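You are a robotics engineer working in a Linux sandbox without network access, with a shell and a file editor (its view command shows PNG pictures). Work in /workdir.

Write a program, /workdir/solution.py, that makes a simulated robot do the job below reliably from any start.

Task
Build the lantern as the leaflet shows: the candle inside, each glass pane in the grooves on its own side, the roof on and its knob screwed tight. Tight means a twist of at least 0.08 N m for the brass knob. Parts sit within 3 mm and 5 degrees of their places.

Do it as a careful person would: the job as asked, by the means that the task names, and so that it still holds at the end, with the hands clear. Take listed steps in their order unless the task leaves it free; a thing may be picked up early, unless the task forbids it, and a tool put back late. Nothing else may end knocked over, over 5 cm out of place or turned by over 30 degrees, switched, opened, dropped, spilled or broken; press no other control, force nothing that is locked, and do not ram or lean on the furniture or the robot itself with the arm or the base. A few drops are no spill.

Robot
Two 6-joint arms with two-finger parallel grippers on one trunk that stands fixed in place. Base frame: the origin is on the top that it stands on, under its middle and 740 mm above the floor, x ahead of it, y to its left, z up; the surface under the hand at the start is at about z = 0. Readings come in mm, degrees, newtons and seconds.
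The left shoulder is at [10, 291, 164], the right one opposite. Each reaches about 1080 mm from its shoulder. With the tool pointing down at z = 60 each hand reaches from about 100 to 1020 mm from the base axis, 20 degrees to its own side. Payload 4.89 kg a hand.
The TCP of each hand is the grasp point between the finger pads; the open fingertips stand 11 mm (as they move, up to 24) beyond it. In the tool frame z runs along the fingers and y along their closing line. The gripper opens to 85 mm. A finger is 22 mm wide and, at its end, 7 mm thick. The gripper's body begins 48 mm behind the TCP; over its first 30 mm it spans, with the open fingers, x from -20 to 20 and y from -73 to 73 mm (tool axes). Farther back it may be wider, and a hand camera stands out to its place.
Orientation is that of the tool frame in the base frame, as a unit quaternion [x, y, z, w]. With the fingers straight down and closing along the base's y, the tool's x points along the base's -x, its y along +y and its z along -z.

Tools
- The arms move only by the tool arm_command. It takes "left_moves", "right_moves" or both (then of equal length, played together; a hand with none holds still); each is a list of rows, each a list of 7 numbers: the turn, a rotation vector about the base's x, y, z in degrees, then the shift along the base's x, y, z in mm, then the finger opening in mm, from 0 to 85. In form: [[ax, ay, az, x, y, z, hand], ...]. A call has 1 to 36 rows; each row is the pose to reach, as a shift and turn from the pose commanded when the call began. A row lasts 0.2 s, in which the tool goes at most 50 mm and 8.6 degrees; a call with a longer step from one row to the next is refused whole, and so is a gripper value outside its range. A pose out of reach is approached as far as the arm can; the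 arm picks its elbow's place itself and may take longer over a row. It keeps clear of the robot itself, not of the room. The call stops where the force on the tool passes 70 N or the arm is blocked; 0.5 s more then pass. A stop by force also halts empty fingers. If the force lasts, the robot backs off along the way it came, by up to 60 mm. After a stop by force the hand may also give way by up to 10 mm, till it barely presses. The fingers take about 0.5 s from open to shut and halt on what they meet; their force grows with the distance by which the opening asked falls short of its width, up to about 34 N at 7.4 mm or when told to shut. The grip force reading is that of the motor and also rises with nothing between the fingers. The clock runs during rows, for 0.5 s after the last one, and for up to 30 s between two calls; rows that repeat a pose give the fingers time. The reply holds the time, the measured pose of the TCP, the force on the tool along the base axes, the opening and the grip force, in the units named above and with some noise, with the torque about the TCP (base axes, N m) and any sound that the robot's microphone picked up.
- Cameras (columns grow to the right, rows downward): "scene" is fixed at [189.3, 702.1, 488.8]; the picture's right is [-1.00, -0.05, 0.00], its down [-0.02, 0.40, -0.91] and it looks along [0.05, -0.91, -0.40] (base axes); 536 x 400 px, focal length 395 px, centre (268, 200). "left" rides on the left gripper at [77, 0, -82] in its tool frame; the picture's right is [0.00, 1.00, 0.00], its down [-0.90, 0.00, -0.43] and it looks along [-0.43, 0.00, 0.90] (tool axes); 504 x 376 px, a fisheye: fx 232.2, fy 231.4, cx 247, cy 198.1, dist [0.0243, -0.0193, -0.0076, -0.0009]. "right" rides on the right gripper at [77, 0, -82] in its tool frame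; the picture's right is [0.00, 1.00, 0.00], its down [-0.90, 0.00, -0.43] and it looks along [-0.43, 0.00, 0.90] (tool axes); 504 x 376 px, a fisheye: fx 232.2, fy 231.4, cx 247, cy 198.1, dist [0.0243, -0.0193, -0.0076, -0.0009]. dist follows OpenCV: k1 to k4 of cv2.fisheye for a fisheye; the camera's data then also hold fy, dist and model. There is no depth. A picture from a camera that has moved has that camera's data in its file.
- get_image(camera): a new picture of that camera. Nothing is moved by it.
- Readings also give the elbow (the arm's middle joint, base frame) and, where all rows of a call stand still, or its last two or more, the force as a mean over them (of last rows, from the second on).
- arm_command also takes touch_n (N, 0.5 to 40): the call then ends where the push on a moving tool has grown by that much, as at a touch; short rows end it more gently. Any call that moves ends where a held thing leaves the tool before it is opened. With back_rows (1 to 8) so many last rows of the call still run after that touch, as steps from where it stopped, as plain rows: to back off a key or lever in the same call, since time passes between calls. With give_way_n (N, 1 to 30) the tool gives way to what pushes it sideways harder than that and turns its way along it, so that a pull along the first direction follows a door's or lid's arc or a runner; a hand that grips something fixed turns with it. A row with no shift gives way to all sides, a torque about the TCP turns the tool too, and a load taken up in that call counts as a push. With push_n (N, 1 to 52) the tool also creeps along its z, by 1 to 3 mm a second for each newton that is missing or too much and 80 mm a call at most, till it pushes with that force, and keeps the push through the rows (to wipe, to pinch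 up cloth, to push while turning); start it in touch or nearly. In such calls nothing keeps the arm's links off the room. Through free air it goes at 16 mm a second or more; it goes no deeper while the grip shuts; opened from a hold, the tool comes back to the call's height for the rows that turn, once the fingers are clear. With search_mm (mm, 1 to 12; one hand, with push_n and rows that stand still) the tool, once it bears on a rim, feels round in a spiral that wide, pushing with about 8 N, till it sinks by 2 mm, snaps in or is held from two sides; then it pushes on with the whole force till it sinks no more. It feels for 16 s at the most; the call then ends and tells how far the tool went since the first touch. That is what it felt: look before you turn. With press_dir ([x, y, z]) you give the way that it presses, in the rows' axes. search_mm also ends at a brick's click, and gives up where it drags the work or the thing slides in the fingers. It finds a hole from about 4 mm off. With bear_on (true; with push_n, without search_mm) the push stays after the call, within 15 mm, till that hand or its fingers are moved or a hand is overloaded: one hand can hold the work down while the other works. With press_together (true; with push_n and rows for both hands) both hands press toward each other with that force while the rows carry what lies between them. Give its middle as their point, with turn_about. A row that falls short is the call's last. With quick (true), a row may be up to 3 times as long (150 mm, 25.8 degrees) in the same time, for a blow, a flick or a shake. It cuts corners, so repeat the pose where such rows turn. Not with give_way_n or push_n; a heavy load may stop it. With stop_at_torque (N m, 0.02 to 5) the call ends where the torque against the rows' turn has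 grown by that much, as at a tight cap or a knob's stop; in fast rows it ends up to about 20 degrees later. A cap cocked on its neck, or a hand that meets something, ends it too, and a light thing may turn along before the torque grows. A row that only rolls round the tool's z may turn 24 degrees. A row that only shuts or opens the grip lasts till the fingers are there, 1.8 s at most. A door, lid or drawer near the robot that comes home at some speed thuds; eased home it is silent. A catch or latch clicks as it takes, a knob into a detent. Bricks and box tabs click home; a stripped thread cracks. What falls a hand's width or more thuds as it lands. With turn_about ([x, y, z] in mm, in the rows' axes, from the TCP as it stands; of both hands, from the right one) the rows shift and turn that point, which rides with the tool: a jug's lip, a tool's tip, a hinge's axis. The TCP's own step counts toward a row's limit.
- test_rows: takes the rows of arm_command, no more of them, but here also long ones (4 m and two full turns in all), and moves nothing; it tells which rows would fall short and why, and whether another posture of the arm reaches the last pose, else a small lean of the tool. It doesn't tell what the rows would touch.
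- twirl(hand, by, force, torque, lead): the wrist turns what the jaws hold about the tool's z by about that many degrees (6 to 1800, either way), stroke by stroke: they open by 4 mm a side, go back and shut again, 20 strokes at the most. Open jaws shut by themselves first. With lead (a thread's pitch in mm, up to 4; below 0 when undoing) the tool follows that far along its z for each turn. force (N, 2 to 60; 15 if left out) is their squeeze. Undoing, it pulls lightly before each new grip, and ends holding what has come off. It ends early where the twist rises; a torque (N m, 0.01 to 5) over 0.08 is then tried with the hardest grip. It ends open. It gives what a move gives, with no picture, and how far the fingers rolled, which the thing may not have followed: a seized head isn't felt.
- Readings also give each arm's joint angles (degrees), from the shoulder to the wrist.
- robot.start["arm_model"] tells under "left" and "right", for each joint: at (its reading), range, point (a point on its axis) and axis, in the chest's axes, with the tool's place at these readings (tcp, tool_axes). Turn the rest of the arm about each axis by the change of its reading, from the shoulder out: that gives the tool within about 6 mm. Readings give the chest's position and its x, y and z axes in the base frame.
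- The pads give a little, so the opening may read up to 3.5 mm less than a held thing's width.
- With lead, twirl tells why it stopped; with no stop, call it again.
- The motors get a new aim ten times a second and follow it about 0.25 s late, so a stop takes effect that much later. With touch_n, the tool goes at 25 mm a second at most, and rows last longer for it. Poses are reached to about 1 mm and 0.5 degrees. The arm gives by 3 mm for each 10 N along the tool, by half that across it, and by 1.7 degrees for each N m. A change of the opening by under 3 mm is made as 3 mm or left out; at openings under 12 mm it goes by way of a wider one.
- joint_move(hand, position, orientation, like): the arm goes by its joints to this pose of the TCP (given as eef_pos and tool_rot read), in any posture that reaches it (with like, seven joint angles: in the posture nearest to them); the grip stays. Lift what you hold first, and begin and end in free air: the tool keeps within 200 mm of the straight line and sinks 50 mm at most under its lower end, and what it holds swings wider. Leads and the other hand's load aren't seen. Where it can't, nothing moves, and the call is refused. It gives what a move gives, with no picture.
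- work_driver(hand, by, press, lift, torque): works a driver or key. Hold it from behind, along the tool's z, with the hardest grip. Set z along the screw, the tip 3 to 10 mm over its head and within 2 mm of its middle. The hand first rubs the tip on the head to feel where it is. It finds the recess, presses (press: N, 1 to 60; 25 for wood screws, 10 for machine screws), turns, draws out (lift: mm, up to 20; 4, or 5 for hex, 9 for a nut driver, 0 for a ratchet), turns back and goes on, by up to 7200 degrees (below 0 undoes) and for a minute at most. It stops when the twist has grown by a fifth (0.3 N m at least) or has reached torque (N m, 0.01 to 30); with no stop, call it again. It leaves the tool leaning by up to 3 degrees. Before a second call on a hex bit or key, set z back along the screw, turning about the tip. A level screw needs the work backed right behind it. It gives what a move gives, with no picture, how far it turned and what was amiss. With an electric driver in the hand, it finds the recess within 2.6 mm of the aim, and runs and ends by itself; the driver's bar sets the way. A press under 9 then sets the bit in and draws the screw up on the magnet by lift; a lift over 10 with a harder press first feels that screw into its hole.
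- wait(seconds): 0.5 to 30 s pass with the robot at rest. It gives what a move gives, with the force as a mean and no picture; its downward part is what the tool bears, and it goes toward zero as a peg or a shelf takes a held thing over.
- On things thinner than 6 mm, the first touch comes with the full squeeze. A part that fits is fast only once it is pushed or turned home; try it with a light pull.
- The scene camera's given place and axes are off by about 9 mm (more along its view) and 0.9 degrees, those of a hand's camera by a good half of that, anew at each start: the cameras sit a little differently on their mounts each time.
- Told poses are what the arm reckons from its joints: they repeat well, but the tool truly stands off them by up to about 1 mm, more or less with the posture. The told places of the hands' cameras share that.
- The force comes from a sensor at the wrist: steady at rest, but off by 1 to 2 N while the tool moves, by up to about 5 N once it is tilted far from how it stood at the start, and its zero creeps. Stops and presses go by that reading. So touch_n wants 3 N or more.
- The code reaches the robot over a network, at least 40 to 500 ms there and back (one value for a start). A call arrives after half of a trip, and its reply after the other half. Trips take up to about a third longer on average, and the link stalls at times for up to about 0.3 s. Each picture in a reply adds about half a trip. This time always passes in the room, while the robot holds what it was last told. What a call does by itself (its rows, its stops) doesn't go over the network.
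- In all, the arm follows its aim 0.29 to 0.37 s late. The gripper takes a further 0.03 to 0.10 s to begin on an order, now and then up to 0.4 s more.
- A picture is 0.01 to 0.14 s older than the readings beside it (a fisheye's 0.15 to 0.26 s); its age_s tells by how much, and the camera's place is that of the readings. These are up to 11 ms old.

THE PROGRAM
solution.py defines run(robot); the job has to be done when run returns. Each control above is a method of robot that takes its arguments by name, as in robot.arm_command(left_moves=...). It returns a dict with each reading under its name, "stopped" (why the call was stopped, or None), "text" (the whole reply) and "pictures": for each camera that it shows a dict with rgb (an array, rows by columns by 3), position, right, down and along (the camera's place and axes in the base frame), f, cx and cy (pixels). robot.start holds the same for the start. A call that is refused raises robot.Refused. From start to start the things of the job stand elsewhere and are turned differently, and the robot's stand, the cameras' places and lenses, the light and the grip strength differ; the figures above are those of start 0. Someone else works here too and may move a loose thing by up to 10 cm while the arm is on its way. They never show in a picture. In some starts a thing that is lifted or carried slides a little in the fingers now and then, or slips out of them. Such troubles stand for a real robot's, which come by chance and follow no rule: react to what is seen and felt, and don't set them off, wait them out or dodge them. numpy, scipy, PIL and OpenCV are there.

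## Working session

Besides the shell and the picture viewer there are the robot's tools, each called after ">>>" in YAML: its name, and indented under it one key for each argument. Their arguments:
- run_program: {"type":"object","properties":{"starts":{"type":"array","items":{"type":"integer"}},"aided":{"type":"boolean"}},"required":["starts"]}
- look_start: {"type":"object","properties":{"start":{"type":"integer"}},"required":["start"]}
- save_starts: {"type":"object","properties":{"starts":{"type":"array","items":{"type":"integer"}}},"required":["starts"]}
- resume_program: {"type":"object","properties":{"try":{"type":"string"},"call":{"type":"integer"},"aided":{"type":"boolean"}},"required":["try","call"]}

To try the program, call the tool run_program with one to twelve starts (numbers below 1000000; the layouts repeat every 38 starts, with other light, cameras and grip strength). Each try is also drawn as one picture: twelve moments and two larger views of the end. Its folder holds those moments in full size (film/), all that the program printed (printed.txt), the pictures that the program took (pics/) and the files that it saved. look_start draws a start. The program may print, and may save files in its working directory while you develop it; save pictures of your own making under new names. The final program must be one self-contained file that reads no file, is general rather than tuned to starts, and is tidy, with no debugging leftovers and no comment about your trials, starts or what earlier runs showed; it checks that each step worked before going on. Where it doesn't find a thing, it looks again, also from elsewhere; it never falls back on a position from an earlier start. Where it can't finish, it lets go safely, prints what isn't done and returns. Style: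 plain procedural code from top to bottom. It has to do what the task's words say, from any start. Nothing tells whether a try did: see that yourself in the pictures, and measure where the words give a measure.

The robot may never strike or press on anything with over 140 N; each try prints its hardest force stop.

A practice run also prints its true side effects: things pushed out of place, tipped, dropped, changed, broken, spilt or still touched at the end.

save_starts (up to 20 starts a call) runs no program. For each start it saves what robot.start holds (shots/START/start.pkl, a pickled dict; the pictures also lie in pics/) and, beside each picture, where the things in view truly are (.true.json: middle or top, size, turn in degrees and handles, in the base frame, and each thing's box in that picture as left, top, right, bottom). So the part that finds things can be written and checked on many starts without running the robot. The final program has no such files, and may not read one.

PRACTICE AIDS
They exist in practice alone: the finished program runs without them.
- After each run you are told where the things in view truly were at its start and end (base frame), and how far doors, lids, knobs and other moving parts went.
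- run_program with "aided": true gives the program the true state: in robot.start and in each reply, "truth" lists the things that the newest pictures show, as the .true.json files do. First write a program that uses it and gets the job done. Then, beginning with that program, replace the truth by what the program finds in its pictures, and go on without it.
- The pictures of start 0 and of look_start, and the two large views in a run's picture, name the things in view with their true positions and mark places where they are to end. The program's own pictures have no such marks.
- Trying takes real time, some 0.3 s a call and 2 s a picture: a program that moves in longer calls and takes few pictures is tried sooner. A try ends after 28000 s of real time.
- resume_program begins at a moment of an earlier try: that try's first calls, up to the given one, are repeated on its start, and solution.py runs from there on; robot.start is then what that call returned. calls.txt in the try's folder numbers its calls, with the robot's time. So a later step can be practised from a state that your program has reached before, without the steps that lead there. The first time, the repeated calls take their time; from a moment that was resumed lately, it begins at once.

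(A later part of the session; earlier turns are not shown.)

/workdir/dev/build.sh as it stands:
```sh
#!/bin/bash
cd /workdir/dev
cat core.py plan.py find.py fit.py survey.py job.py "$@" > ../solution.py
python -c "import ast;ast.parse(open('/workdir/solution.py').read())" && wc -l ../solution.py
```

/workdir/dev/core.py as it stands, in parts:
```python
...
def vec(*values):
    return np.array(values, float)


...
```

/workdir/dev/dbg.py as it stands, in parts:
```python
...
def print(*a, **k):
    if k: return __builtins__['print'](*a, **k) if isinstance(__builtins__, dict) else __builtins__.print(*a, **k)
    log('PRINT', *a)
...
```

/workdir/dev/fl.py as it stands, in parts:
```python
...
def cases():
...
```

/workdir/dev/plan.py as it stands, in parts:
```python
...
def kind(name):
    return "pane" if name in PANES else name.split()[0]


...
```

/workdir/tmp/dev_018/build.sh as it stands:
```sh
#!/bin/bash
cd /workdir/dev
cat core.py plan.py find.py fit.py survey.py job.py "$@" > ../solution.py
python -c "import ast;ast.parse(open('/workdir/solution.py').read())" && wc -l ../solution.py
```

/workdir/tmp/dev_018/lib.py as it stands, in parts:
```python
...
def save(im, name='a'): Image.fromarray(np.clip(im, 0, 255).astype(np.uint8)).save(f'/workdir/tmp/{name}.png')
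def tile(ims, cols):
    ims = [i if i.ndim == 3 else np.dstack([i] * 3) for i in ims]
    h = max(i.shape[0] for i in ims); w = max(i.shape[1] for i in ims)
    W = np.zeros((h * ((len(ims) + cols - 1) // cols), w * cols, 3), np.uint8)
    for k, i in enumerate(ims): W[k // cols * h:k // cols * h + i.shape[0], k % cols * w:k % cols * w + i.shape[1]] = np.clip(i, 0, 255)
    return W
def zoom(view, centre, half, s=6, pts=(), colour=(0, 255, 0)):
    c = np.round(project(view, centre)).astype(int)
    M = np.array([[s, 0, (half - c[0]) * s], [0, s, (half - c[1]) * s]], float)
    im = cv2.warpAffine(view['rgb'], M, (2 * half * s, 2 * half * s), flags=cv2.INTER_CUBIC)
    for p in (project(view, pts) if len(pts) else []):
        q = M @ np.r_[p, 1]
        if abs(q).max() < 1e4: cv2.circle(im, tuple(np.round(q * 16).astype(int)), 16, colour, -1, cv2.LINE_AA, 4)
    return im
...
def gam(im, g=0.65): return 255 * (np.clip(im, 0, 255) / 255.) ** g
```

```bash
cd /workdir; cat dev/find.py dev/fit.py dev/survey.py
```

```text
# ---------------------------------------------------------------- finding things by their colours

def ramp(values, low, high):
    return np.clip((values - low) / (high - low), 0, 1)


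def colour_maps(view):
    """How much each pixel looks like each of COLOURS, judged against the table's wood."""
    if "colours" not in view:
        rgb = cv2.GaussianBlur(view["rgb"].astype(np.float32), (0, 0), 0.7) + 6
        tones = np.log(np.dstack([rgb.mean(2), rgb[..., 0] / rgb[..., 1], rgb[..., 2] / rgb[..., 1]]))
        woody = (tones[..., 0] > 4.2) & (np.abs(tones[..., 1] - 0.25) < 0.2) & (np.abs(tones[..., 2] + 0.5) < 0.3)
        light, red, blue = np.moveaxis(tones - np.median(tones[woody], 0), 2, 0)
        tint = red + 0.17 * light
        neutral = ramp(np.abs(tint), 0.2, 0.12)
        crimson = ramp(red + blue, 0.36, 0.48) * ramp(red, 0.25, 0.35)
        view["colours"] = np.dstack([
            crimson,
            neutral * ramp(blue, -0.17, -0.32) * ramp(light, -0.9, -0.6),
            ramp(tint, -0.16, -0.28) * ramp(blue, 0.1, 0.0),
            ramp(blue, 0.5, 0.62),
            ramp(blue, 0.18, 0.28) * ramp(blue, 0.6, 0.5) * ramp(light, -0.1, 0.15),
            ramp(light, -0.45, -0.7) * ramp(tint, 0.25, 0.15) * ramp(red, -0.1, 0.0),
            ramp(tint, 0.12, 0.2) * (1 - crimson),
            neutral * ramp(np.abs(blue), 0.22, 0.12) * ramp(light, -0.7, -0.45)])
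    return view["colours"]


def marks_of(name):
    """Groups of points of a thing that show a colour (weight above zero) or must not show it."""
    sloping = np.tan(np.radians(36))
    return {
        "base": [("dark", 0.7, ring(63.6, 22, 4, 45)), ("dark", -0.7, ring(45, 22, 4)), ("yellow", 0.3, ring(21.5, 27))],
        "candle": [("white", 1, ring(13, 16)), ("white", -2, ring(31, 10))],
        "knob": [("yellow", 1, np.r_[ring(7, 16), [16 * UP]]), ("yellow", -1, ring(20, 16)), ("yellow", -1, [55 * UP])],
        "roof": [("copper", 1, np.r_[ring(74, 10, 4, 45), ring(52, 10, 4), ring(30, 22)]),
                 ("copper", -1, np.r_[ring(74, 10, 4, 17), ring(74, 10, 4, -17)])],
        "post": [("dark", 1, lattice([0], [0], [40, 70, 100, 125])), ("dark", -0.5, ring(18, 125))],
        "pane": [(name, 1, lattice([-35, 35], [0], [40, 70, 100])), (name, -0.5, lattice([-50, 50], [0], [70, 100])),
                 (name, -0.5, lattice([-35, 35], [-14, 14], [100]))],
        "leaflet": [("white", 1, [(x, (z - 133) * sloping, z) for x in (-195, -70, 70, 195) for z in (16, 70, 125)]),
                    ("wood", 1, np.r_[lattice([-180, -60, 60, 180], [-112], [0]), lattice([-228, 228], [-85], [0])]),
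                    ("white", -1, [(x, (z - 133) * sloping, z) for x in (-228, 228) for z in (16, 70)])],
    }[kind(name)]


def votes(views, points, screens):
    """Share of the views that show each colour at the points."""
    total, count = 0, 0.3
    for view in views:
        nearness = 400 / np.maximum(np.linalg.norm(points - view["pose"][:3, 3], axis=-1), 300)
        weight = (unhidden(view, points, screens + blocks(view["load"])) * nearness ** 2)[..., None]
        total, count = total + weight * sample(colour_maps(view), project(view, points)), count + weight
    return total / count


def survey_grid(views, centre, half, pitch, screens):
    return {"views": views, "centre": centre, "half": half, "pitch": pitch, "screens": screens, "levels": {}}


def score_map(grid, marks, yaw):
    """How well the marks, turned by yaw, match the pictures with their origin at each grid point."""
    score = 0
    for colour, weight, points in marks:
        for x, y, z in np.asarray(points) @ spin(yaw).T:
            if z not in grid["levels"]:
                level = votes(grid["views"], level_grid(grid["centre"], grid["half"], grid["pitch"], z), grid["screens"])
                grid["levels"][z] = dict(zip(COLOURS, cv2.split(level.astype(np.float32))))
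            level = grid["levels"][z][colour]
            shift = np.array([[1, 0, -x / grid["pitch"]], [0, 1, -y / grid["pitch"]]])
            score = score + cv2.warpAffine(level, shift, level.shape[::-1]) * (weight / len(points))
    return score


def best_match(grid, marks, yaws, taken=()):
    """Pose and score of the marks' best match, away from the places that are taken."""
    scores = np.array([score_map(grid, marks, yaw) for yaw in yaws])
    places = level_grid(grid["centre"], grid["half"], grid["pitch"], 0)
    for place, radius in taken:
        scores[:, np.linalg.norm(places - at_height(place, 0), axis=-1) < radius] = -1
    k, row, column = np.unravel_index(np.argmax(scores), scores.shape)
    return standing(places[row, column], yaws[k]), float(scores[k, row, column])

# ---------------------------------------------------------------- fitting a thing's edges to pictures

def box(x, y, low, high):
    return lattice([-x, x], [-y, y], [low, high])


def turned_body(*profile):
    return np.concatenate([ring(radius, z, 36) for radius, z in profile])


BODIES = {"post": np.r_[box(8, 8, 2.5, 130), box(5.5, 5.5, 0, 1)], "pane": box(41, 1.5, 0, 108), "roof": box(60, 60, 0, 13),
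          "candle": turned_body((19, 0), (19, 16)),
          "knob": turned_body((7.5, 0), (11, 9.5), (12.8, 13), (12.8, 18), (11.8, 22), (9.5, 25), (6, 26))}
HOLDER_TOP = {"post": 22, "pane": 20}
ENDS = {"post": (8, 2.5, 130, (-6, -4.5, 4.5, 6)), "pane": (41, 0, 108, (-0.6, 0, 0.6))}


def edge_points(corners, centre, pitch=0.75):
    """Points along a closed polygon; each row is the point, the edge's direction and its outer side."""
    rows = []
    for a, b in zip(corners, np.roll(corners, -1, 0)):
        count = max(1, int(np.linalg.norm(b - a) / pitch))
        points = a + (b - a) * ((np.arange(count) + 0.5) / count)[:, None]
        rows.append(np.stack(np.broadcast_arrays(points, (b - a) / np.linalg.norm(b - a), points - centre), 1))
    return np.concatenate(rows)


def outline(body, eye):
    """Silhouette of a convex body as seen from the eye."""
    centre = body.mean(0)
    axes = np.linalg.svd((centre - eye)[None])[2]
    local = (body - eye) @ axes.T
    hull = cv2.convexHull((local[:, 1:] / local[:, :1]).astype(np.float32), returnPoints=False)[:, 0]
    return edge_points(body[hull], centre)


def free_sockets():
    return [socket for socket in SOCKETS if not any(np.allclose(socket, place) for place in state["built"].values())]


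def body_of(name, pose):
    """The points that span a thing, without the foot that a holder or the base hides."""
    body = BODIES[kind(name)].copy()
    if kind(name) in ("post", "pane") and 3 < pose[2, 3] < 9:
        body[:, 2] = np.maximum(body[:, 2], HOLDER_TOP[kind(name)] - pose[2, 3])
    return body


def edges_of(name, pose, eye):
    """Edges of a thing that show from the eye, in its own frame; the lantern's are those of its upper parts."""
    eye = apply(np.linalg.inv(pose), eye)
    if name != "base":
        return outline(body_of(name, pose), eye)
    tops = ["roof"] if "roof" in state["built"] else [post for post in POSTS if post in state["built"]]
    return np.concatenate([outline(apply(state["built"][top], body_of(top, state["built"][top])), eye) for top in tops] +
                          [edge_points(apply(socket, ring(11.67, 18, 4, 45)), apply(socket, 18 * UP))
                           for socket in free_sockets()])


def lantern_at(pose):
    return {"base": pose, **{name: pose @ place for name, place in state["built"].items()}}


def screens_for(name, pose, view):
    """Blocks that may hide a thing which stands at the pose."""
    if name == "base":
        return blocks({**state["things"], **view["load"], **lantern_at(pose)})
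    return blocks({**state["things"], **view["load"]}, [name]) + blocks({name: pose})[1:]


def shade_of(name, view):
    """A picture in which the thing is darker than what lies around it."""
    rgb = view["rgb"].astype(np.float32)
    if name == "roof" or name == "base" and "roof" in state["built"]:
        return -np.log((rgb[..., 0] + 6) / (rgb[..., 1] + 6)) - 0.2 * np.log(rgb.mean(2) + 6)
    if kind(name) in ("base", "post"):
        return rgb.max(2) / np.percentile(rgb.max(2), 75)
    if name == "candle":
        return -0.5 * rgb[..., 2] / np.percentile(rgb[..., 2], 75)
    channel, sign = {"red": (0, -1), "green": (0, 1), "blue": (2, -1), "yellow": (2, 1), "knob": (2, 1)}[name]
    return sign * np.log((rgb[..., channel] + 20) / (rgb[..., 1] + 20))


def find_edges(view, shade, edges, reach):
    """For each model point, the nearby pixel at which the shade rises most toward the outer side."""
    pixels = project(view, edges[:, 0])
    along = project(view, edges[:, 0] + 0.1 * edges[:, 1]) - pixels
    along /= np.linalg.norm(along, axis=1)[:, None] + 1e-9
    normal = along[:, ::-1] * [1, -1]
    normal *= np.sign(((project(view, edges[:, 0] + 0.01 * edges[:, 2]) - pixels) * normal).sum(1))[:, None]
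    offsets = np.arange(-reach - 1, reach + 1.01, 0.25)
    spots = pixels[:, None] + offsets[None, :, None] * normal[:, None]
    profile = sum(sample(shade, spots + k * along[:, None], cv2.INTER_CUBIC) for k in (-0.8, 0, 0.8)) / 3
    rise = cv2.GaussianBlur(profile[:, 4:] - profile[:, :-4], (9, 1), 1.5)
    offsets = offsets[2:-2]
    best = np.argmax((rise * (1 - 0.4 * (offsets / (reach + 1)) ** 2))[:, 1:-1], 1) + 1
    before, peak, after = (rise[np.arange(len(best)), best + k] for k in (-1, 0, 1))
    bend = np.minimum(before - 2 * peak + after, -1e-9)
    found = offsets[best] + 0.25 * np.clip((before - after) / (2 * bend), -2, 2)
    return pixels + normal * found[:, None], normal, (peak > 0.03) & (np.abs(found) < reach)


def fit_edges(views, name, pose, spread, reaches=(5, 2.5, 1.5), about=None):
    """Pose at which a thing's edges lie on the pictured ones, and for each view the share of its edges that do.

    spread tells how far it may be off along and about its own axes, or those of the frame about.
    """
    spread, about = vec(*spread), pose if about is None else about
    free = np.flatnonzero(spread)
    shades = [shade_of(name, view) for view in views]

    def posed(values):
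        full = np.zeros(6)
        full[free] = values[:-1]
        return moved(pose, about, full[:3], full[3:])

    def distances(values):
        return [((project(view, apply(posed(values), points)) - pixels) * normal).sum(1) + values[-1]
                for view, points, pixels, normal in seen]

    def misfit(values):
        apart = np.concatenate(distances(values)) / scatter
        return np.r_[np.sign(apart) * np.sqrt(np.log1p(apart ** 2) * 20 / len(apart)), values / np.r_[spread[free], 0.3]]

    values = np.zeros(len(free) + 1)
    for reach in reaches:
        seen, totals, now, scatter = [], [], posed(values), reach / 4
        for view, shade in zip(views, shades):
            edges = edges_of(name, now, view["pose"][:3, 3])
            points = apply(now, edges[:, 0])
            chosen = np.unique(np.round(project(view, points)), axis=0, return_index=True)[1]
            edges = edges[chosen[unhidden(view, points[chosen], screens_for(name, now, view))]]
            if len(edges):
                placed = edges @ now[:3, :3].T + [now[:3, 3], np.zeros(3), np.zeros(3)]
                pixels, normal, good = find_edges(view, shade, placed, reach)
                seen.append((view, edges[good, 0], pixels[good], normal[good]))
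                totals.append(len(edges))
        if sum(len(entry[1]) for entry in seen) < 15:
            return pose, np.zeros(1)
        values = least_squares(misfit, values, max_nfev=15).x
    state["last_fit"] = (views, seen, posed(values), values)
    return posed(values), np.array([(np.abs(apart) < 0.8).sum() for apart in distances(values)]) / np.maximum(totals, 15)


def colour_steps(view, points, offsets):
    """How sharply the colour changes down the picture through the points, where it does not do so beside them."""
    light, pixels = np.log(view["rgb"].astype(np.float32) + 20), project(view, points)
    beside = np.array([pixels[np.argmin(pixels[:, 0])] - [5, 0], pixels[np.argmax(pixels[:, 0])] + [5, 0]])
    profiles = [sample(light, line[:, None] + offsets[:, None] * [0, 1], cv2.INTER_CUBIC).mean(0) for line in (pixels, beside)]
    inner, outer = (cv2.GaussianBlur(np.gradient(profile, offsets, axis=0), (1, 21), 3) for profile in profiles)
    steps = np.minimum(np.linalg.norm(inner, axis=1), np.linalg.norm(inner - outer, axis=1))
    return np.sqrt(steps / (steps.max() + 0.02))


def fit_ends(view, name, pose, about, spread):
    """Pose of a long part that the hand's camera sees end-on, from the three corners that show.

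    spread tells how far it may be off along x and z and about y of the frame about.
    """
    half, foot, top, across = ENDS[kind(name)]
    foot = max(foot, body_of(name, pose)[:, 2].min())
    facing = pose @ standing([0, 0, 0], 90 * round(heading(apply(np.linalg.inv(pose), view["pose"][:3, 3])) / 90))
    trials = lattice(np.linspace(-2.5, 2.5, 15), np.linspace(-4.8, 0.2, 76), np.linspace(-2.5, 2.5, 61)) * spread
    sine, cosine = np.sin(np.radians(trials[:, 2])), np.cos(np.radians(trials[:, 2]))
    score = np.exp(-(trials[:, 1:] / [1.5, 0.7]) ** 2) @ [0.05, 0.4] - np.abs(trials / spread) ** [2, 1, 2] @ [0.08, 0.1, 0.08]
    offsets = np.arange(-70, 70, 0.25)
    for x, z, weight, blur in ((half, foot, 1.7, 0.1), (half, top, 1, 7), (-half, top, 1, 7)):
        a, b, c = apply(np.linalg.inv(about) @ facing, [x, 0, z])
        corners = np.stack([trials[:, 0] + a * cosine + c * sine, b + 0 * sine, trials[:, 1] + c * cosine - a * sine], 1)
        rows = (project(view, apply(about, corners)) - project(view, apply(about, [a, b, c])))[:, 1]
        steps = gaussian_filter1d(colour_steps(view, apply(facing, lattice([x], across, [z])), offsets), blur)
        score += weight * np.interp(rows, offsets, steps, 0, 0)
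    x, z, pitch = trials[np.argmax(score)]
    return moved(pose, about, [x, 0, z], [0, pitch, 0])


def groove_evidence(views, pose):
    """For each side of a post, how strongly the pictures show a groove there."""
    evidence = np.zeros(4)
    for view in views:
        light = np.log(view["rgb"].astype(np.float32).mean(2) + 6)
        for side in range(4):
            face = pose @ standing([0, 0, 0], 90 * side)
            eye = apply(np.linalg.inv(face), view["pose"][:3, 3])
            lines = [lattice([5, 6, 7], [0], [130])]
            if eye[0] > 40:
                lines.append(lattice([8], [0], np.arange(80, 128, 4)))
            for line in lines:
                points = apply(face, line + lattice([0], [0, -5, 5], [0])[:, None])
                seen = unhidden(view, points[0], blocks(state["things"]))
                middle, left, right = sample(light, project(view, points))
                if seen.any():
                    evidence[side] += np.minimum(np.abs(middle - left), np.abs(middle - right))[seen].mean()
    return evidence


def turn_to_grooves(views, pose):
    """A post's pose, turned so that its two grooves face along its own x and y."""
    evidence = groove_evidence(views, pose)
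    lead = evidence - np.roll(evidence, 2)
    sureness = np.minimum(lead, np.roll(lead, -1))
    if sureness.max() < 0.05:
        raise Trouble("cannot tell where a post's grooves are")
    return pose @ standing([0, 0, 0], 90 * np.argmax(sureness))

# ---------------------------------------------------------------- surveying the table

YAWS = {"base": range(0, 90, 4), "roof": range(0, 90, 5), "pane": range(0, 180, 5), "leaflet": range(-140, -39, 3)}
LEAST_SCORE = {"base": 0.5, "roof": 0.55, "pane": 0.25, "post": 0.5, "candle": 0.45, "knob": 0.3, "leaflet": 1.3}
HOLDER = {"post": "rack", "pane": "tray"}
FIRST_GUESSES = {"post": [(0, yaw) for yaw in (0, 18, -18, 36, -36)], "pane": [(0, 0), (4, 0), (-4, 0), (0, 6), (0, -6)]}
OVERVIEWS = [(230, 0, 330), (330, 280, 310), (460, 280, 350), (420, 40, 350)]


def spread_of(name, shift):
    """How far a standing thing may be off: in place, in lean and in yaw."""
    return shift, shift, 0, 2.0 * (kind(name) == "pane"), 0, 0 if name in ("candle", "knob") else shift


def best_fit(views, name, pose, shift, reaches=(5, 2.5, 1.5)):
    """The best of the fits that begin a little to the sides of the pose or turned from it."""
    starts = [pose @ standing([0, y, 0], yaw) for y, yaw in FIRST_GUESSES.get(kind(name), [(0, 0)])]
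    return max((fit_edges(views, name, start, spread_of(name, shift), reaches) for start in starts), key=lambda fit: fit[1].mean())


def refine(name, pose, views):
    """Fit a roughly placed thing to the views that are nearest to it."""
    centre = apply(pose, UP * BLOCKS[kind(name)][-1][3])[None]
    views = [view for view in views if unhidden(view, centre, screens_for(name, pose, view))[0] or name == "base"]
    views = sorted(views, key=lambda view: np.linalg.norm(view["pose"][:3, 3] - centre))[:5]
    return best_fit(views, name, pose, 10, (7, 4, 2, 1.5))


def stand_on_table_or_holder(name, pose, views):
    """Fit a thing at the heights at which it can stand: a pane in its tray, a post in its rack or on the table."""
    heights = {"pane": [6], "post": [6, 0]}.get(kind(name), [0])
    return max((refine(name, at_level(pose, z), views) for z in heights), key=lambda fit: fit[1].mean() + 0.015 * fit[0][2, 3])


def record(name, pose):
    things = state["things"]
    things.update(lantern_at(pose) if name == "base" else {name: pose})
    if kind(name) in HOLDER and name not in state["built"] and pose[2, 3] > 3:
        things[f"{HOLDER[kind(name)]} of {name}"] = standing(at_height(pose[:3, 3], 0), yaw_of(pose))


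def lantern_marks():
    if "roof" in state["built"]:
        return [(colour, weight, apply(state["built"]["roof"], points)) for colour, weight, points in marks_of("roof")]
    marks = marks_of("base")
    for name, place in state["built"].items():
        if kind(name) == "post":
            marks += [(colour, weight, apply(place, points)) for colour, weight, points in marks_of(name)]
    total = sum(max(0, weight) for _, weight, _ in marks)
    return [(colour, weight / total, points) for colour, weight, points in marks]


def find_all(views):
    """Find the lantern, the leaflet and all loose parts anew in the views."""
    things, middle = state["things"], vec(340, -20, 0)
    earlier = things.get("base")
    held = [state[hand]["held"]["name"] for hand in HANDS if state[hand]["held"]]
    loose = [name for name in ("roof", *PANES, *POSTS, "candle", "knob") if name not in state["built"] and name not in held]
    for name in ("base", "leaflet", *state["built"], *loose):
        things.pop(name, None)
    pose, score = best_match(survey_grid(views, middle, vec(440, 640), 7, []), marks_of("leaflet"), YAWS["leaflet"])
    if score > LEAST_SCORE["leaflet"]:
        things["leaflet"] = pose @ frame(133 * UP, turn([54, 0, 0]))
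    grid = survey_grid(views, middle, vec(360, 620), 4, blocks(things, [n for n in things if n != "leaflet"]))
    yaws = YAWS["base"] if earlier is None else yaw_of(earlier) + np.arange(-44, 45, 4)
    pose, score = best_match(grid, lantern_marks(), yaws)
    if score < LEAST_SCORE["base"] * (0.7 if state["built"] else 1):
        if earlier is not None:
            record("base", earlier)
        raise Trouble("the base is not to be seen")
    record("base", refine("base", pose, views)[0])
    taken = [(things["base"][:3, 3], 75), (np.zeros(3), 65)] + [(state[hand]["shoulder"], 85) for hand in HANDS]
    for name in loose:
        if name == "candle" or name == "knob" and "candle" not in loose:
            grid = survey_grid(views, middle, vec(360, 620), 4, blocks(things))
        misleading = []
        while name not in things and len(misleading) < 3:
            pose, score = best_match(grid, marks_of(name), YAWS.get(kind(name), [0]), taken + misleading)
            if score < LEAST_SCORE[kind(name)]:
                break
            misleading.append((pose[:3, 3], 25))
            pose, shares = stand_on_table_or_holder(name, pose, views)
            if shares.mean() > 0.3:
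                record(name, pose)
                taken.append((pose[:3, 3], 28))


def overview(hand, attempt):
    """Pictures of the hand's half of the table from above; each attempt takes them from other places."""
    views, aside = [], spin(100 * attempt) @ vec(0, 70 * (attempt > 0), 0)
    for x, y, z in OVERVIEWS:
        pose = pointing_down((vec(x, y, z) + aside) * [1, SIDE[hand], 1], 0)
        if clearance(hand, [pose], state[hand]["gap"], load=load_of(hand))[0] > 0:
            travel(hand, pose)
            views.append(look(hand))
    return views


def calibrate_camera(hand):
    side, views = SIDE[hand], []
    for x, y, z, yaw in ((330, 100, 330, 0), (300, 100, 200, 110), (300, 100, 200, 0), (300, 100, 200, -110), (300, 0, 200, 0)):
        go(hand, pointing_down([x, y * side, z], yaw * side))
        views.append(look(hand))
    fix, matches = calibrate(views)
    if matches < 100:
        raise Trouble(f"the {hand} camera's pictures of the table do not agree")
    state[hand]["fix"] = fix
    return [{**view, **corrected(view["picture"], fix)} for view in views]


def first_survey():
    """Calibrate both hand cameras and take pictures of the whole table."""
    for hand in HANDS:
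        go(hand, raised(state[hand]["aim"], 330))
    go("right", pointing_down([330, -250, 400], 0), parked("right"))
    views = calibrate_camera("left")
    go("left", pointing_down([280, 120, 380], 0), parked("left"))
    views += calibrate_camera("right")
    return views + overview("right", 0) + overview("left", 0)
```

```bash
cd /workdir; cat dev/fallen.py dev/fl.py dev/t.py dev/dbg.py dev/res.py dev/x.py dev/lib.py dev/ed.py dev/sum.sh
```

```text
# ---------------------------------------------------------------- finding a part that has fallen

COLOUR_OF = {"candle": "white", "post": "dark", "roof": "copper", "knob": "yellow"}
WAIST = {"candle": 8, "post": 65, "pane": 54, "roof": 41, "knob": 15.5}
PIECES = {"post": [BODIES["post"]], "pane": [BODIES["pane"]], "candle": [BODIES["candle"][::3]],
          "roof": [np.r_[BODIES["roof"], ring(14, 30)], np.r_[ring(14, 30), ring(14, 52)]],
          "knob": [np.r_[ring(7, 0), ring(7, 10)], BODIES["knob"][36::3]]}


def paint(canvas, view, name, pose, value):
    """Fill the part's silhouette."""
    for piece in PIECES[kind(name)]:
        pixels = np.round(8 * project(view, apply(pose, piece))).astype(np.int32)
        cv2.fillConvexPoly(canvas, cv2.convexHull(pixels), value, shift=3)
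    return canvas


def gain_map(name, view):
    """For each pixel, what speaks for or against the part being there; nothing does where other parts are."""
    likeness = colour_maps(view)[..., COLOURS.index(COLOUR_OF.get(kind(name), name))]
    pixels = np.dstack(np.indices(likeness.shape)[::-1])
    gain = ((likeness - 0.4) * unhidden(view, on_level(view, pixels, 10))).astype(np.float32)
    for other, pose in state["things"].items():
        if other in PARTS and other != name:
            paint(gain, view, other, pose, 0)
    return gain


def search_pose(name, views, middle):
    """The pose near the middle in which the part covers most of its colour, by drawing ever closer guesses."""
    random, waist = np.random.default_rng(0), frame(UP * WAIST[kind(name)])
    gains = [gain_map(name, view) for view in views]

    def rated(pose):
        pose = shifted(pose, -UP * min(0, apply(pose, np.concatenate(PIECES[kind(name)]))[:, 2].min()))
        masks = [paint(np.zeros(gain.shape, np.uint8), view, name, pose, 1) for view, gain in zip(views, gains)]
        return sum(cv2.mean(gain, mask)[0] * cv2.countNonZero(mask) for gain, mask in zip(gains, masks)), pose

    turns = Rotation.random(400, random).as_matrix()
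    guesses = [rated(frame(middle + random.normal(0, 6, 3), axes) @ np.linalg.inv(waist)) for axes in turns]
    for size in np.geomspace(1, 0.05, 14):
        guesses = sorted(guesses, key=lambda guess: -guess[0])[:12]
        guesses += [rated(moved(pose, pose @ waist, random.normal(0, 10 * size, 3), random.normal(0, 25 * size, 3)))
                    for _, pose in guesses for _ in range(14)]
    return max(guesses, key=lambda guess: guess[0])[1]
from lib import *
import re,ast,time
load_all(globals()); load_modules(globals(),'fallen')
NM={'battery candle':'candle','brass knob':'knob','copper roof':'roof','grooved post':'post 1'}
H={'candle':16.5,'knob':13,'roof':32,'post':65,'pane':54}
def cases():
  for d in sorted(glob.glob('/workdir/runs/029_start*')):
    run=d.split('/')[-1]; L=open(d+'/log.txt').read()
    over=ast.literal_eval(re.search(r'OVER (\[.*\])',L)[1])
    for t,ids in re.findall(r'FALLEN (\{.*\}) (\[.*\])',L):
        t=ast.literal_eval(t); ids=ast.literal_eval(ids)
        if len(ids)<2: continue
        views=[lv(run,i) for i in ids]; c=vec(*t['centre'])
        name=NM.get(t['name'])
        if not name:
            v=votes(views,(c+ring(28,0,16))[None],[])[0].mean(0)[:4]; name=max([p for p in PANES if p not in state['things']],key=lambda p:v[PANES.index(p)])
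        yield run,name,t,views,over
from fl import *
rng=np.random.default_rng(1); R=[]
for run,name,t,views,over in cases():
    c=vec(*t['centre']); t0=time.time()
    p=search_pose(name,views,at_height(c+rng.normal(0,5,3),12)); t1=time.time()-t0
    w=p@frame(UP*WAIST[kind(name)])
    q,sh=fit_edges(views,name,p,(3,3,3,5,5,5 if name not in('knob','candle') else 0),(4,2.5,1.5),w)
    tl=lambda p:np.degrees(np.arccos(p[2,2]))
    print(run[-2:],name,'t',t['tilt'],'| sil',np.round(apply(p,UP*H[kind(name)])-c,1),f'{tl(p):.0f}','| edge',np.round(apply(q,UP*H[kind(name)])-c,1),f'{tl(q):.0f}',sh,f'{t1:.1f}s')
    R.append((run,name,t,p,q))
pickle.dump(R,open('/workdir/tmp/fallen.pkl','wb'))

# ---- dev instrumentation (not part of the final program)
import pickle, time, traceback, copy
np.set_printoptions(suppress=True, linewidth=250, precision=2)
LOG = open('log.txt', 'a'); DBG = {'n': 0, 'calls': 0, 'truth': {}, 'quiet': 0}
def log(*a):
    print(f"[{DBG['calls']}]", *a, file=LOG); LOG.flush()
def ps(p):
    return f"{np.round(p[:3,3],2)} y{yaw_of(p):.2f} l{np.round(np.degrees(p[:2,2]),2)}"
def brief(h):
    r = state['reply']
    return f"{h[0]} t{r['time_s']} p{r[h+'_eef_pos']} F{r[h+'_wrist_force']} T{r[h+'_ft_torque']} gap {r[h+'_finger_gap']}"
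def snapshot():
    return copy.deepcopy({k: v for k, v in state.items() if k not in ('robot', 'reply', 'last_fit')})
def hook(name, before=None, after=None):
    inner = globals()[name]
    def outer(*a, **k):
        if before: before(*a, **k)
        r = inner(*a, **k)
        if after: after(r, *a, **k)
        return r
    globals()[name] = outer
class Counted:
    def __init__(self, robot): self.robot = robot; self.Refused = robot.Refused; self.start = robot.start
    def __getattr__(self, k):
        def call(**a):
            DBG['calls'] += 1
            r = getattr(self.robot, k)(**a)
            if k == 'get_image': DBG['truth'] = r.get('truth')
            if r.get('stopped') and 'touch_n' not in a or r.get('stopped') and 'as was asked' not in r['stopped']: log('STOP', k, r['stopped'][:110])
            extra = {x: y for x, y in r.items() if not x.startswith(('left', 'right', 'chest', 'time', 'truth', 'pictures', 'text', 'stopped', 'taken'))}
            if extra: log('EXTRA', k, extra)
            return r
        return call
def after_look(v, hand):
    DBG['n'] += 1; v['id'] = DBG['n']; v['hand'] = hand; v['truth'] = DBG['truth']
    pickle.dump({**v, 'state': snapshot()}, open(f"v{DBG['n']:03d}.pkl", 'wb'))
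hook('look', after=after_look)
TN = {'base': 'lantern base', 'candle': 'battery candle', 'knob': 'brass knob', 'roof': 'copper roof', 'post': 'grooved post', 'pane': 'glass pane'}
def versus(name, pose, views):
    T = [t for v in views for t in (v.get('truth') or []) if t['name'] == TN.get(kind(name))]
    if not T: return ''
    c = apply(pose, UP * {'base': 15, 'candle': 17, 'knob': 13, 'roof': 32, 'post': 65, 'pane': 54}[kind(name)])
    t = min(T[::-1], key=lambda t: np.linalg.norm(c - t['centre']))
    return f"| err {np.round(c - t['centre'], 1)} yaw {wrap(yaw_of(pose) - t['yaw'], 90) if name not in ('candle', 'knob') else 0:.1f} tilt {t['tilt']}"
def after_fit(r, views, name, pose, spread, *a, **k):
    if not DBG['quiet']:
        d = np.linalg.inv(pose) @ r[0]
        log(f"  fit {name} v{[v.get('id') for v in views]} s{spread[0]} q{r[1]} d{np.round(d[:3,3],2)} r{np.round(turn_of(d[:3,:3]),2)} {ps(r[0])}", versus(name, r[0], views))
hook('fit_edges', after=after_fit)
def quiet(*a, **k): DBG['quiet'] += 1
def after_refine(r, name, pose, views):
    DBG['quiet'] -= 1; log(f"  found {name} score {DBG['score']:.2f} moved {gap_between(pose, r[0])[0]:.1f} q{r[1].mean():.2f} {ps(r[0])}", versus(name, r[0], views))
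hook('refine', quiet, after_refine)
hook('best_match', after=lambda r, *a, **k: DBG.update(score=r[1]))
hook('calibrate', after=lambda r, v: log('cal', *r))
hook('find_all', before=lambda views: log('FIND', [v.get('id') for v in views]), after=lambda r, v: log('missing', [n for n in (*PARTS, 'leaflet') if n not in state['things']]))
def before_take(name):
    log('TAKE', name, f"cpu {time.process_time():.0f}"); pickle.dump(snapshot(), open(f"state{DBG['calls']}.pkl", 'wb'))
hook('take', before_take)
hook('put', lambda h: log('PUT', h, 'grip', ps(state[h]['held']['grip'])))
hook('weight_on', after=lambda r, h: log('  weight', round(r, 2)))
hook('shows', after=lambda r, name, pose, views: log('  shows', name, r, kind(name) == 'pane' and votes(views, apply(pose, lattice([-28, -14, 0, 14, 28], [0], [40, 70, 98]))[None], blocks(state['things'], [name]))[..., COLOURS.index(name)].mean()))
hook('best_grip', after=lambda r, name, places: name != 'red' and log('  plan', name, round(r[0], 1), r[1], f'lean {lean_of(r[2]):.0f}'))
hook('groove_evidence', after=lambda r, *a: log('  grooves', r))
def after_sink(r, h, name, seat, poses):
    part = tool_pose(h) @ np.linalg.inv(state[h]['held']['grip']); d = (part - seat)[:3, 3] @ tool_pose(h)[:3, :3]
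    log(f"  peck {name} off {np.round(d[:2],1)} -> above {r:.1f}", brief(h))
hook('sink', after=after_sink)
def after_ends(r, view, name, pose, about, spread):
    d = np.linalg.inv(about) @ r @ np.linalg.inv(pose) @ about
    log(f"  ends {name} v{view['id']} d{np.round(d[[0,2],3],1)} pitch {turn_of(d[:3,:3])[1]:.1f}", versus(name, r, [view]))
hook('fit_ends', after=after_ends)
def print(*a, **k):
    if k: return __builtins__['print'](*a, **k) if isinstance(__builtins__, dict) else __builtins__.print(*a, **k)
    log('PRINT', *a)
def before_stock(*a):
    h = state['hand']; held = state[h]['held']
    log('STOCK', brief(h), held and held['name'])
hook('take_stock', before_stock)
def after_overview(views, hand, *a):
    if DBG['n'] > 16:
        T = {(t['name'], tuple(t['centre'])): t for v in views for t in v['truth'] or []}
        for t in T.values():
            if 'holder' not in t['name'] and 'leaf' not in t['name'] and (t['tilt'] > 4 or t['foot_top_z'][0] < 2 and t['name'] in ('grooved post', 'glass pane')): log('  ODD', t)
hook('overview', after=after_overview)
_run = run
def run(robot):
    try: _run(Counted(robot)); log('END ok', state['reply']['time_s'], f"cpu {time.process_time():.0f}")
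    except Exception: log('END crash', traceback.format_exc())
def restore(robot, run, n):
    s = pickle.load(open(f'/workdir/runs/{run}/v{n:03d}.pkl', 'rb'))['state'] if n < 1000 else pickle.load(open(f'/workdir/runs/{run}/state{n-1000}.pkl', 'rb'))
    state.update(s); state['robot'] = Counted(robot); order('wait', seconds=0.5); DBG['n'] = 200
def tr(h, tag, *names):
    r = state['robot'].get_image(camera=h)
    log(tag, brief(h), [(t['name'], t['centre'], t['yaw'], t['tilt']) for t in r['truth'] if any(n in t['name'] for n in names)])
def run(robot):
    try:
        begin(Counted(robot)); find_all(first_survey()); T=state['things']
        rng=np.random.default_rng(int(abs(T['base'][0,3]*100)))
        state['first side']=0
        names=['candle','post 1','post 2','post 3',*rng.permutation(PANES)[:2],'knob','roof']
        for name in names:
            try:
                name=str(name); take(name); h=state['hand']; lvl=travel_height(GRIP_HEIGHT[kind(name)])
                a=raised(state[h]['aim'],lvl); go(h,a)
                t=rng.uniform(0.3,0.8); b=shifted(a,(T['base'][:3,3]+[60,0,0]-a[:3,3])*[t,t,0]); 
                if clearance(h,[b],30).min()<0: b=frame([330,0,lvl],a[:3,:3]); travel(h,b); a=b; b=shifted(b,vec(60,0,0))
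                P=steps_between(a,b,40); rows=[row_to(a,p,0 if k<len(P)-2 else WIDTH[kind(name)]+14) for k,p in enumerate(P)]
                r=order('arm_command',**{h+'_moves':rows+[rows[-1]]*3}); state[h].update(aim=tool_pose(h),gap=60.0,held=None); state['failed grips'].clear()
                log('DROPPED',name,ps(b))
            except Trouble as e:
                log('skip',name,e); let_go(state['hand'])
        views=overview('left',0)+overview('right',0); log('OVER',[v['id'] for v in views])
        seen={(t['name'],tuple(t['centre'])):t for v in views for t in v['truth']}
        for t in seen.values():
            c=vec(*t['centre'])
            if t['name'] in TN.values() and t['name']!='lantern base' and (t['tilt']>5 or t['name'] in ('battery candle','brass knob','copper roof')):
                h='left' if c[1]>0 else 'right'; ids=[]
                for x,y in ((-20,70),(-20,-70),(60,0)):
                    p=pointing_down([c[0]+x,c[1]+y,195],0)
                    if clearance(h,[p],60)[0]>0: travel(h,p); ids.append(look(h)['id'])
                log('FALLEN',t,ids)
    except Exception: log(traceback.format_exc())
import sys, pickle, json, glob
sys.path.insert(0, '/workdir/dev')
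from core import *
from PIL import Image
np.set_printoptions(suppress=True, linewidth=200, precision=2)
def ld(f): return pickle.load(open(f, 'rb'))
def save(im, name='a'): Image.fromarray(np.clip(im, 0, 255).astype(np.uint8)).save(f'/workdir/tmp/{name}.png')
def tile(ims, cols):
    ims = [i if i.ndim == 3 else np.dstack([i] * 3) for i in ims]
    h = max(i.shape[0] for i in ims); w = max(i.shape[1] for i in ims)
    W = np.zeros((h * ((len(ims) + cols - 1) // cols), w * cols, 3), np.uint8)
    for k, i in enumerate(ims): W[k // cols * h:k // cols * h + i.shape[0], k % cols * w:k % cols * w + i.shape[1]] = np.clip(i, 0, 255)
    return W
def zoom(view, centre, half, s=6, pts=(), colour=(0, 255, 0)):
    c = np.round(project(view, centre)).astype(int)
    M = np.array([[s, 0, (half - c[0]) * s], [0, s, (half - c[1]) * s]], float)
    im = cv2.warpAffine(view['rgb'], M, (2 * half * s, 2 * half * s), flags=cv2.INTER_CUBIC)
    for p in (project(view, pts) if len(pts) else []):
        q = M @ np.r_[p, 1]
        if abs(q).max() < 1e4: cv2.circle(im, tuple(np.round(q * 16).astype(int)), 16, colour, -1, cv2.LINE_AA, 4)
    return im
def things(s):
    seen = {}
    for f in glob.glob(f'/workdir/shots/{s}/pics/*.true.json'):
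        d = json.load(open(f))
        for t in (d if isinstance(d, list) else d.get('things', d)):
            seen[(t['name'], tuple(t['centre']))] = t
    return [t for k, t in sorted(seen.items())]
def load_modules(g, *names):
    for f in names: exec(open(f'/workdir/dev/{f}.py').read(), g)
def fitpic(k=0, half=None, s=None, size=400):
    views, seen, pose, values = state['last_fit']
    view, pts, pix, nrm = seen[k]
    m = project(view, apply(pose, pts)); c = (m.min(0) + m.max(0)) / 2
    half = half or np.ptp(m, axis=0).max() / 2 + 8; s = size / 2 / half
    M = np.array([[s, 0, (half - c[0]) * s], [0, s, (half - c[1]) * s]], float)
    im = cv2.warpAffine(view['rgb'], M, (size, size), flags=cv2.INTER_CUBIC)
    for P, col in ((pix, (255, 0, 255)), (m, (0, 255, 0))):
        for p in P: cv2.circle(im, tuple(np.round(M @ np.r_[p, 1] * 16).astype(int)), 10, col, -1, cv2.LINE_AA, 4)
    return im
def load_all(g): load_modules(g, 'plan', 'find', 'fit', 'survey', 'job')
def lv(run, n):
    v = ld(f'/workdir/runs/{run}/v{n:03d}.pkl'); state.update(v.pop('state')); return v
def ps(p): return f"{np.round(p[:3,3],2)} y{yaw_of(p):.2f} l{np.round(np.degrees(p[:2,2]),2)}"
def gam(im, g=0.65): return 255 * (np.clip(im, 0, 255) / 255.) ** g
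def sub(f, *pairs):
    s=open(f'/workdir/dev/{f}.py').read()
    for a,b in zip(pairs[::2],pairs[1::2]):
        assert s.count(a)==1,(f,a,s.count(a)); s=s.replace(a,b)
    open(f'/workdir/dev/{f}.py','w').write(s)
def func(f, name, new):
    import re
    s=open(f'/workdir/dev/{f}.py').read()
    a=s.index(f'def {name}(')
    m=re.search(r'\n\n\n(?=\S)', s[a:])
    b=a+m.start()+1 if m else len(s)
    open(f'/workdir/dev/{f}.py','w').write(s[:a]+new.strip('\n')+'\n'+s[b:] if new.strip() else s[:a]+s[b+2:])
#!/bin/bash
# short summary of runs: sum.sh 018 [pattern]
for d in /workdir/runs/$1_start*; do echo "== $(basename $d)"; grep -E "${2:-STOP|EXTRA|PRINT|ODD|END|Error|missing \[.+\]}" $d/log.txt | cut -c1-${3:-200} | head -${4:-14}; done
```

```bash
cd /workdir; ./dev/build.sh dbg.py; cat > dev/t.py <<'E'
from fl import *
ims=[];k=0
for run,name,t,views,over in cases():
    if kind(name)!='post': continue
    c=vec(*t['centre']); print(k,run,t,[v['id'] for v in views]); k+=1
    if k<=8:
      for v in views[:2]:
        ims.append(gam(zoom(v,c,90,2)))
save(tile(ims,4))
E
cd dev; python t.py
```

```text
1426 ../solution.py
0 029_start10 {'name': 'grooved post', 'centre': [342.0, -21.0, 8.0], 'size': [16.0, 16.0, 130.0], 'yaw': -7.0, 'tilt': 90, 'foot_top_z': [0.0, 16.0]} [50, 51, 52]
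1 029_start10 {'name': 'grooved post', 'centre': [313.0, -80.0, 26.0], 'size': [16.0, 16.0, 130.0], 'yaw': 124.0, 'tilt': 73, 'foot_top_z': [-1.0, 53.0]} [53, 54, 55]
2 029_start10 {'name': 'grooved post', 'centre': [381.0, -81.0, 8.0], 'size': [16.0, 16.0, 130.0], 'yaw': -163.0, 'tilt': 90, 'foot_top_z': [0.0, 16.0]} [56, 57, 58]
3 029_start11 {'name': 'grooved post', 'centre': [345.0, -12.0, 8.0], 'size': [16.0, 16.0, 130.0], 'yaw': 60.0, 'tilt': 90, 'foot_top_z': [0.0, 16.0]} [51, 52, 53]
4 029_start11 {'name': 'grooved post', 'centre': [344.0, 59.0, 8.0], 'size': [16.0, 16.0, 130.0], 'yaw': 87.0, 'tilt': 90, 'foot_top_z': [0.0, 16.0]} [54, 55, 56]
5 029_start11 {'name': 'grooved post', 'centre': [192.0, -64.0, 8.0], 'size': [16.0, 16.0, 130.0], 'yaw': -129.0, 'tilt': 90, 'foot_top_z': [0.0, 16.0]} [57, 58, 59]
6 029_start16 {'name': 'grooved post', 'centre': [345.0, -209.0, 8.0], 'size': [16.0, 16.0, 130.0], 'yaw': 175.0, 'tilt': 90, 'foot_top_z': [0.0, 16.0]} [46, 47, 48]
7 029_start19 {'name': 'grooved post', 'centre': [182.0, 11.0, 8.0], 'size': [16.0, 16.0, 130.0], 'yaw': 88.0, 'tilt': 90, 'foot_top_z': [0.0, 16.0]} [51, 52, 53]
8 029_start19 {'name': 'grooved post', 'centre': [387.0, -22.0, 8.0], 'size': [16.0, 16.0, 130.0], 'yaw': 28.0, 'tilt': 90, 'foot_top_z': [0.0, 16.0]} [54, 55, 56]
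9 029_start19 {'name': 'grooved post', 'centre': [210.0, -117.0, 8.0], 'size': [16.0, 16.0, 130.0], 'yaw': -82.0, 'tilt': 90, 'foot_top_z': [0.0, 16.0]} [57, 58, 59]
10 029_start22 {'name': 'grooved post', 'centre': [347.0, -116.0, 8.0], 'size': [16.0, 16.0, 130.0], 'yaw': 9.0, 'tilt': 90, 'foot_top_z': [0.0, 16.0]} [51, 52, 53]
11 029_start22 {'name': 'grooved post', 'centre': [295.0, -174.0, 8.0], 'size': [16.0, 16.0, 130.0], 'yaw': -32.0, 'tilt': 90, 'foot_top_z': [0.0, 16.0]} [54, 55, 56]
12 029_start31 {'name': 'grooved post', 'centre': [292.0, -57.0, 8.0], 'size': [16.0, 16.0, 130.0], 'yaw': 172.0, 'tilt': 90, 'foot_top_z': [0.0, 16.0]} [51, 52, 53]
13 029_start31 {'name': 'grooved post', 'centre': [267.0, 10.0, 8.0], 'size': [16.0, 16.0, 130.0], 'yaw': 107.0, 'tilt': 90, 'foot_top_z': [0.0, 16.0]} [54, 55, 56]
14 029_start31 {'name': 'grooved post', 'centre': [331.0, -209.0, 8.0], 'size': [16.0, 16.0, 130.0], 'yaw': -1.0, 'tilt': 90, 'foot_top_z': [0.0, 16.0]} [57, 58, 59]
```

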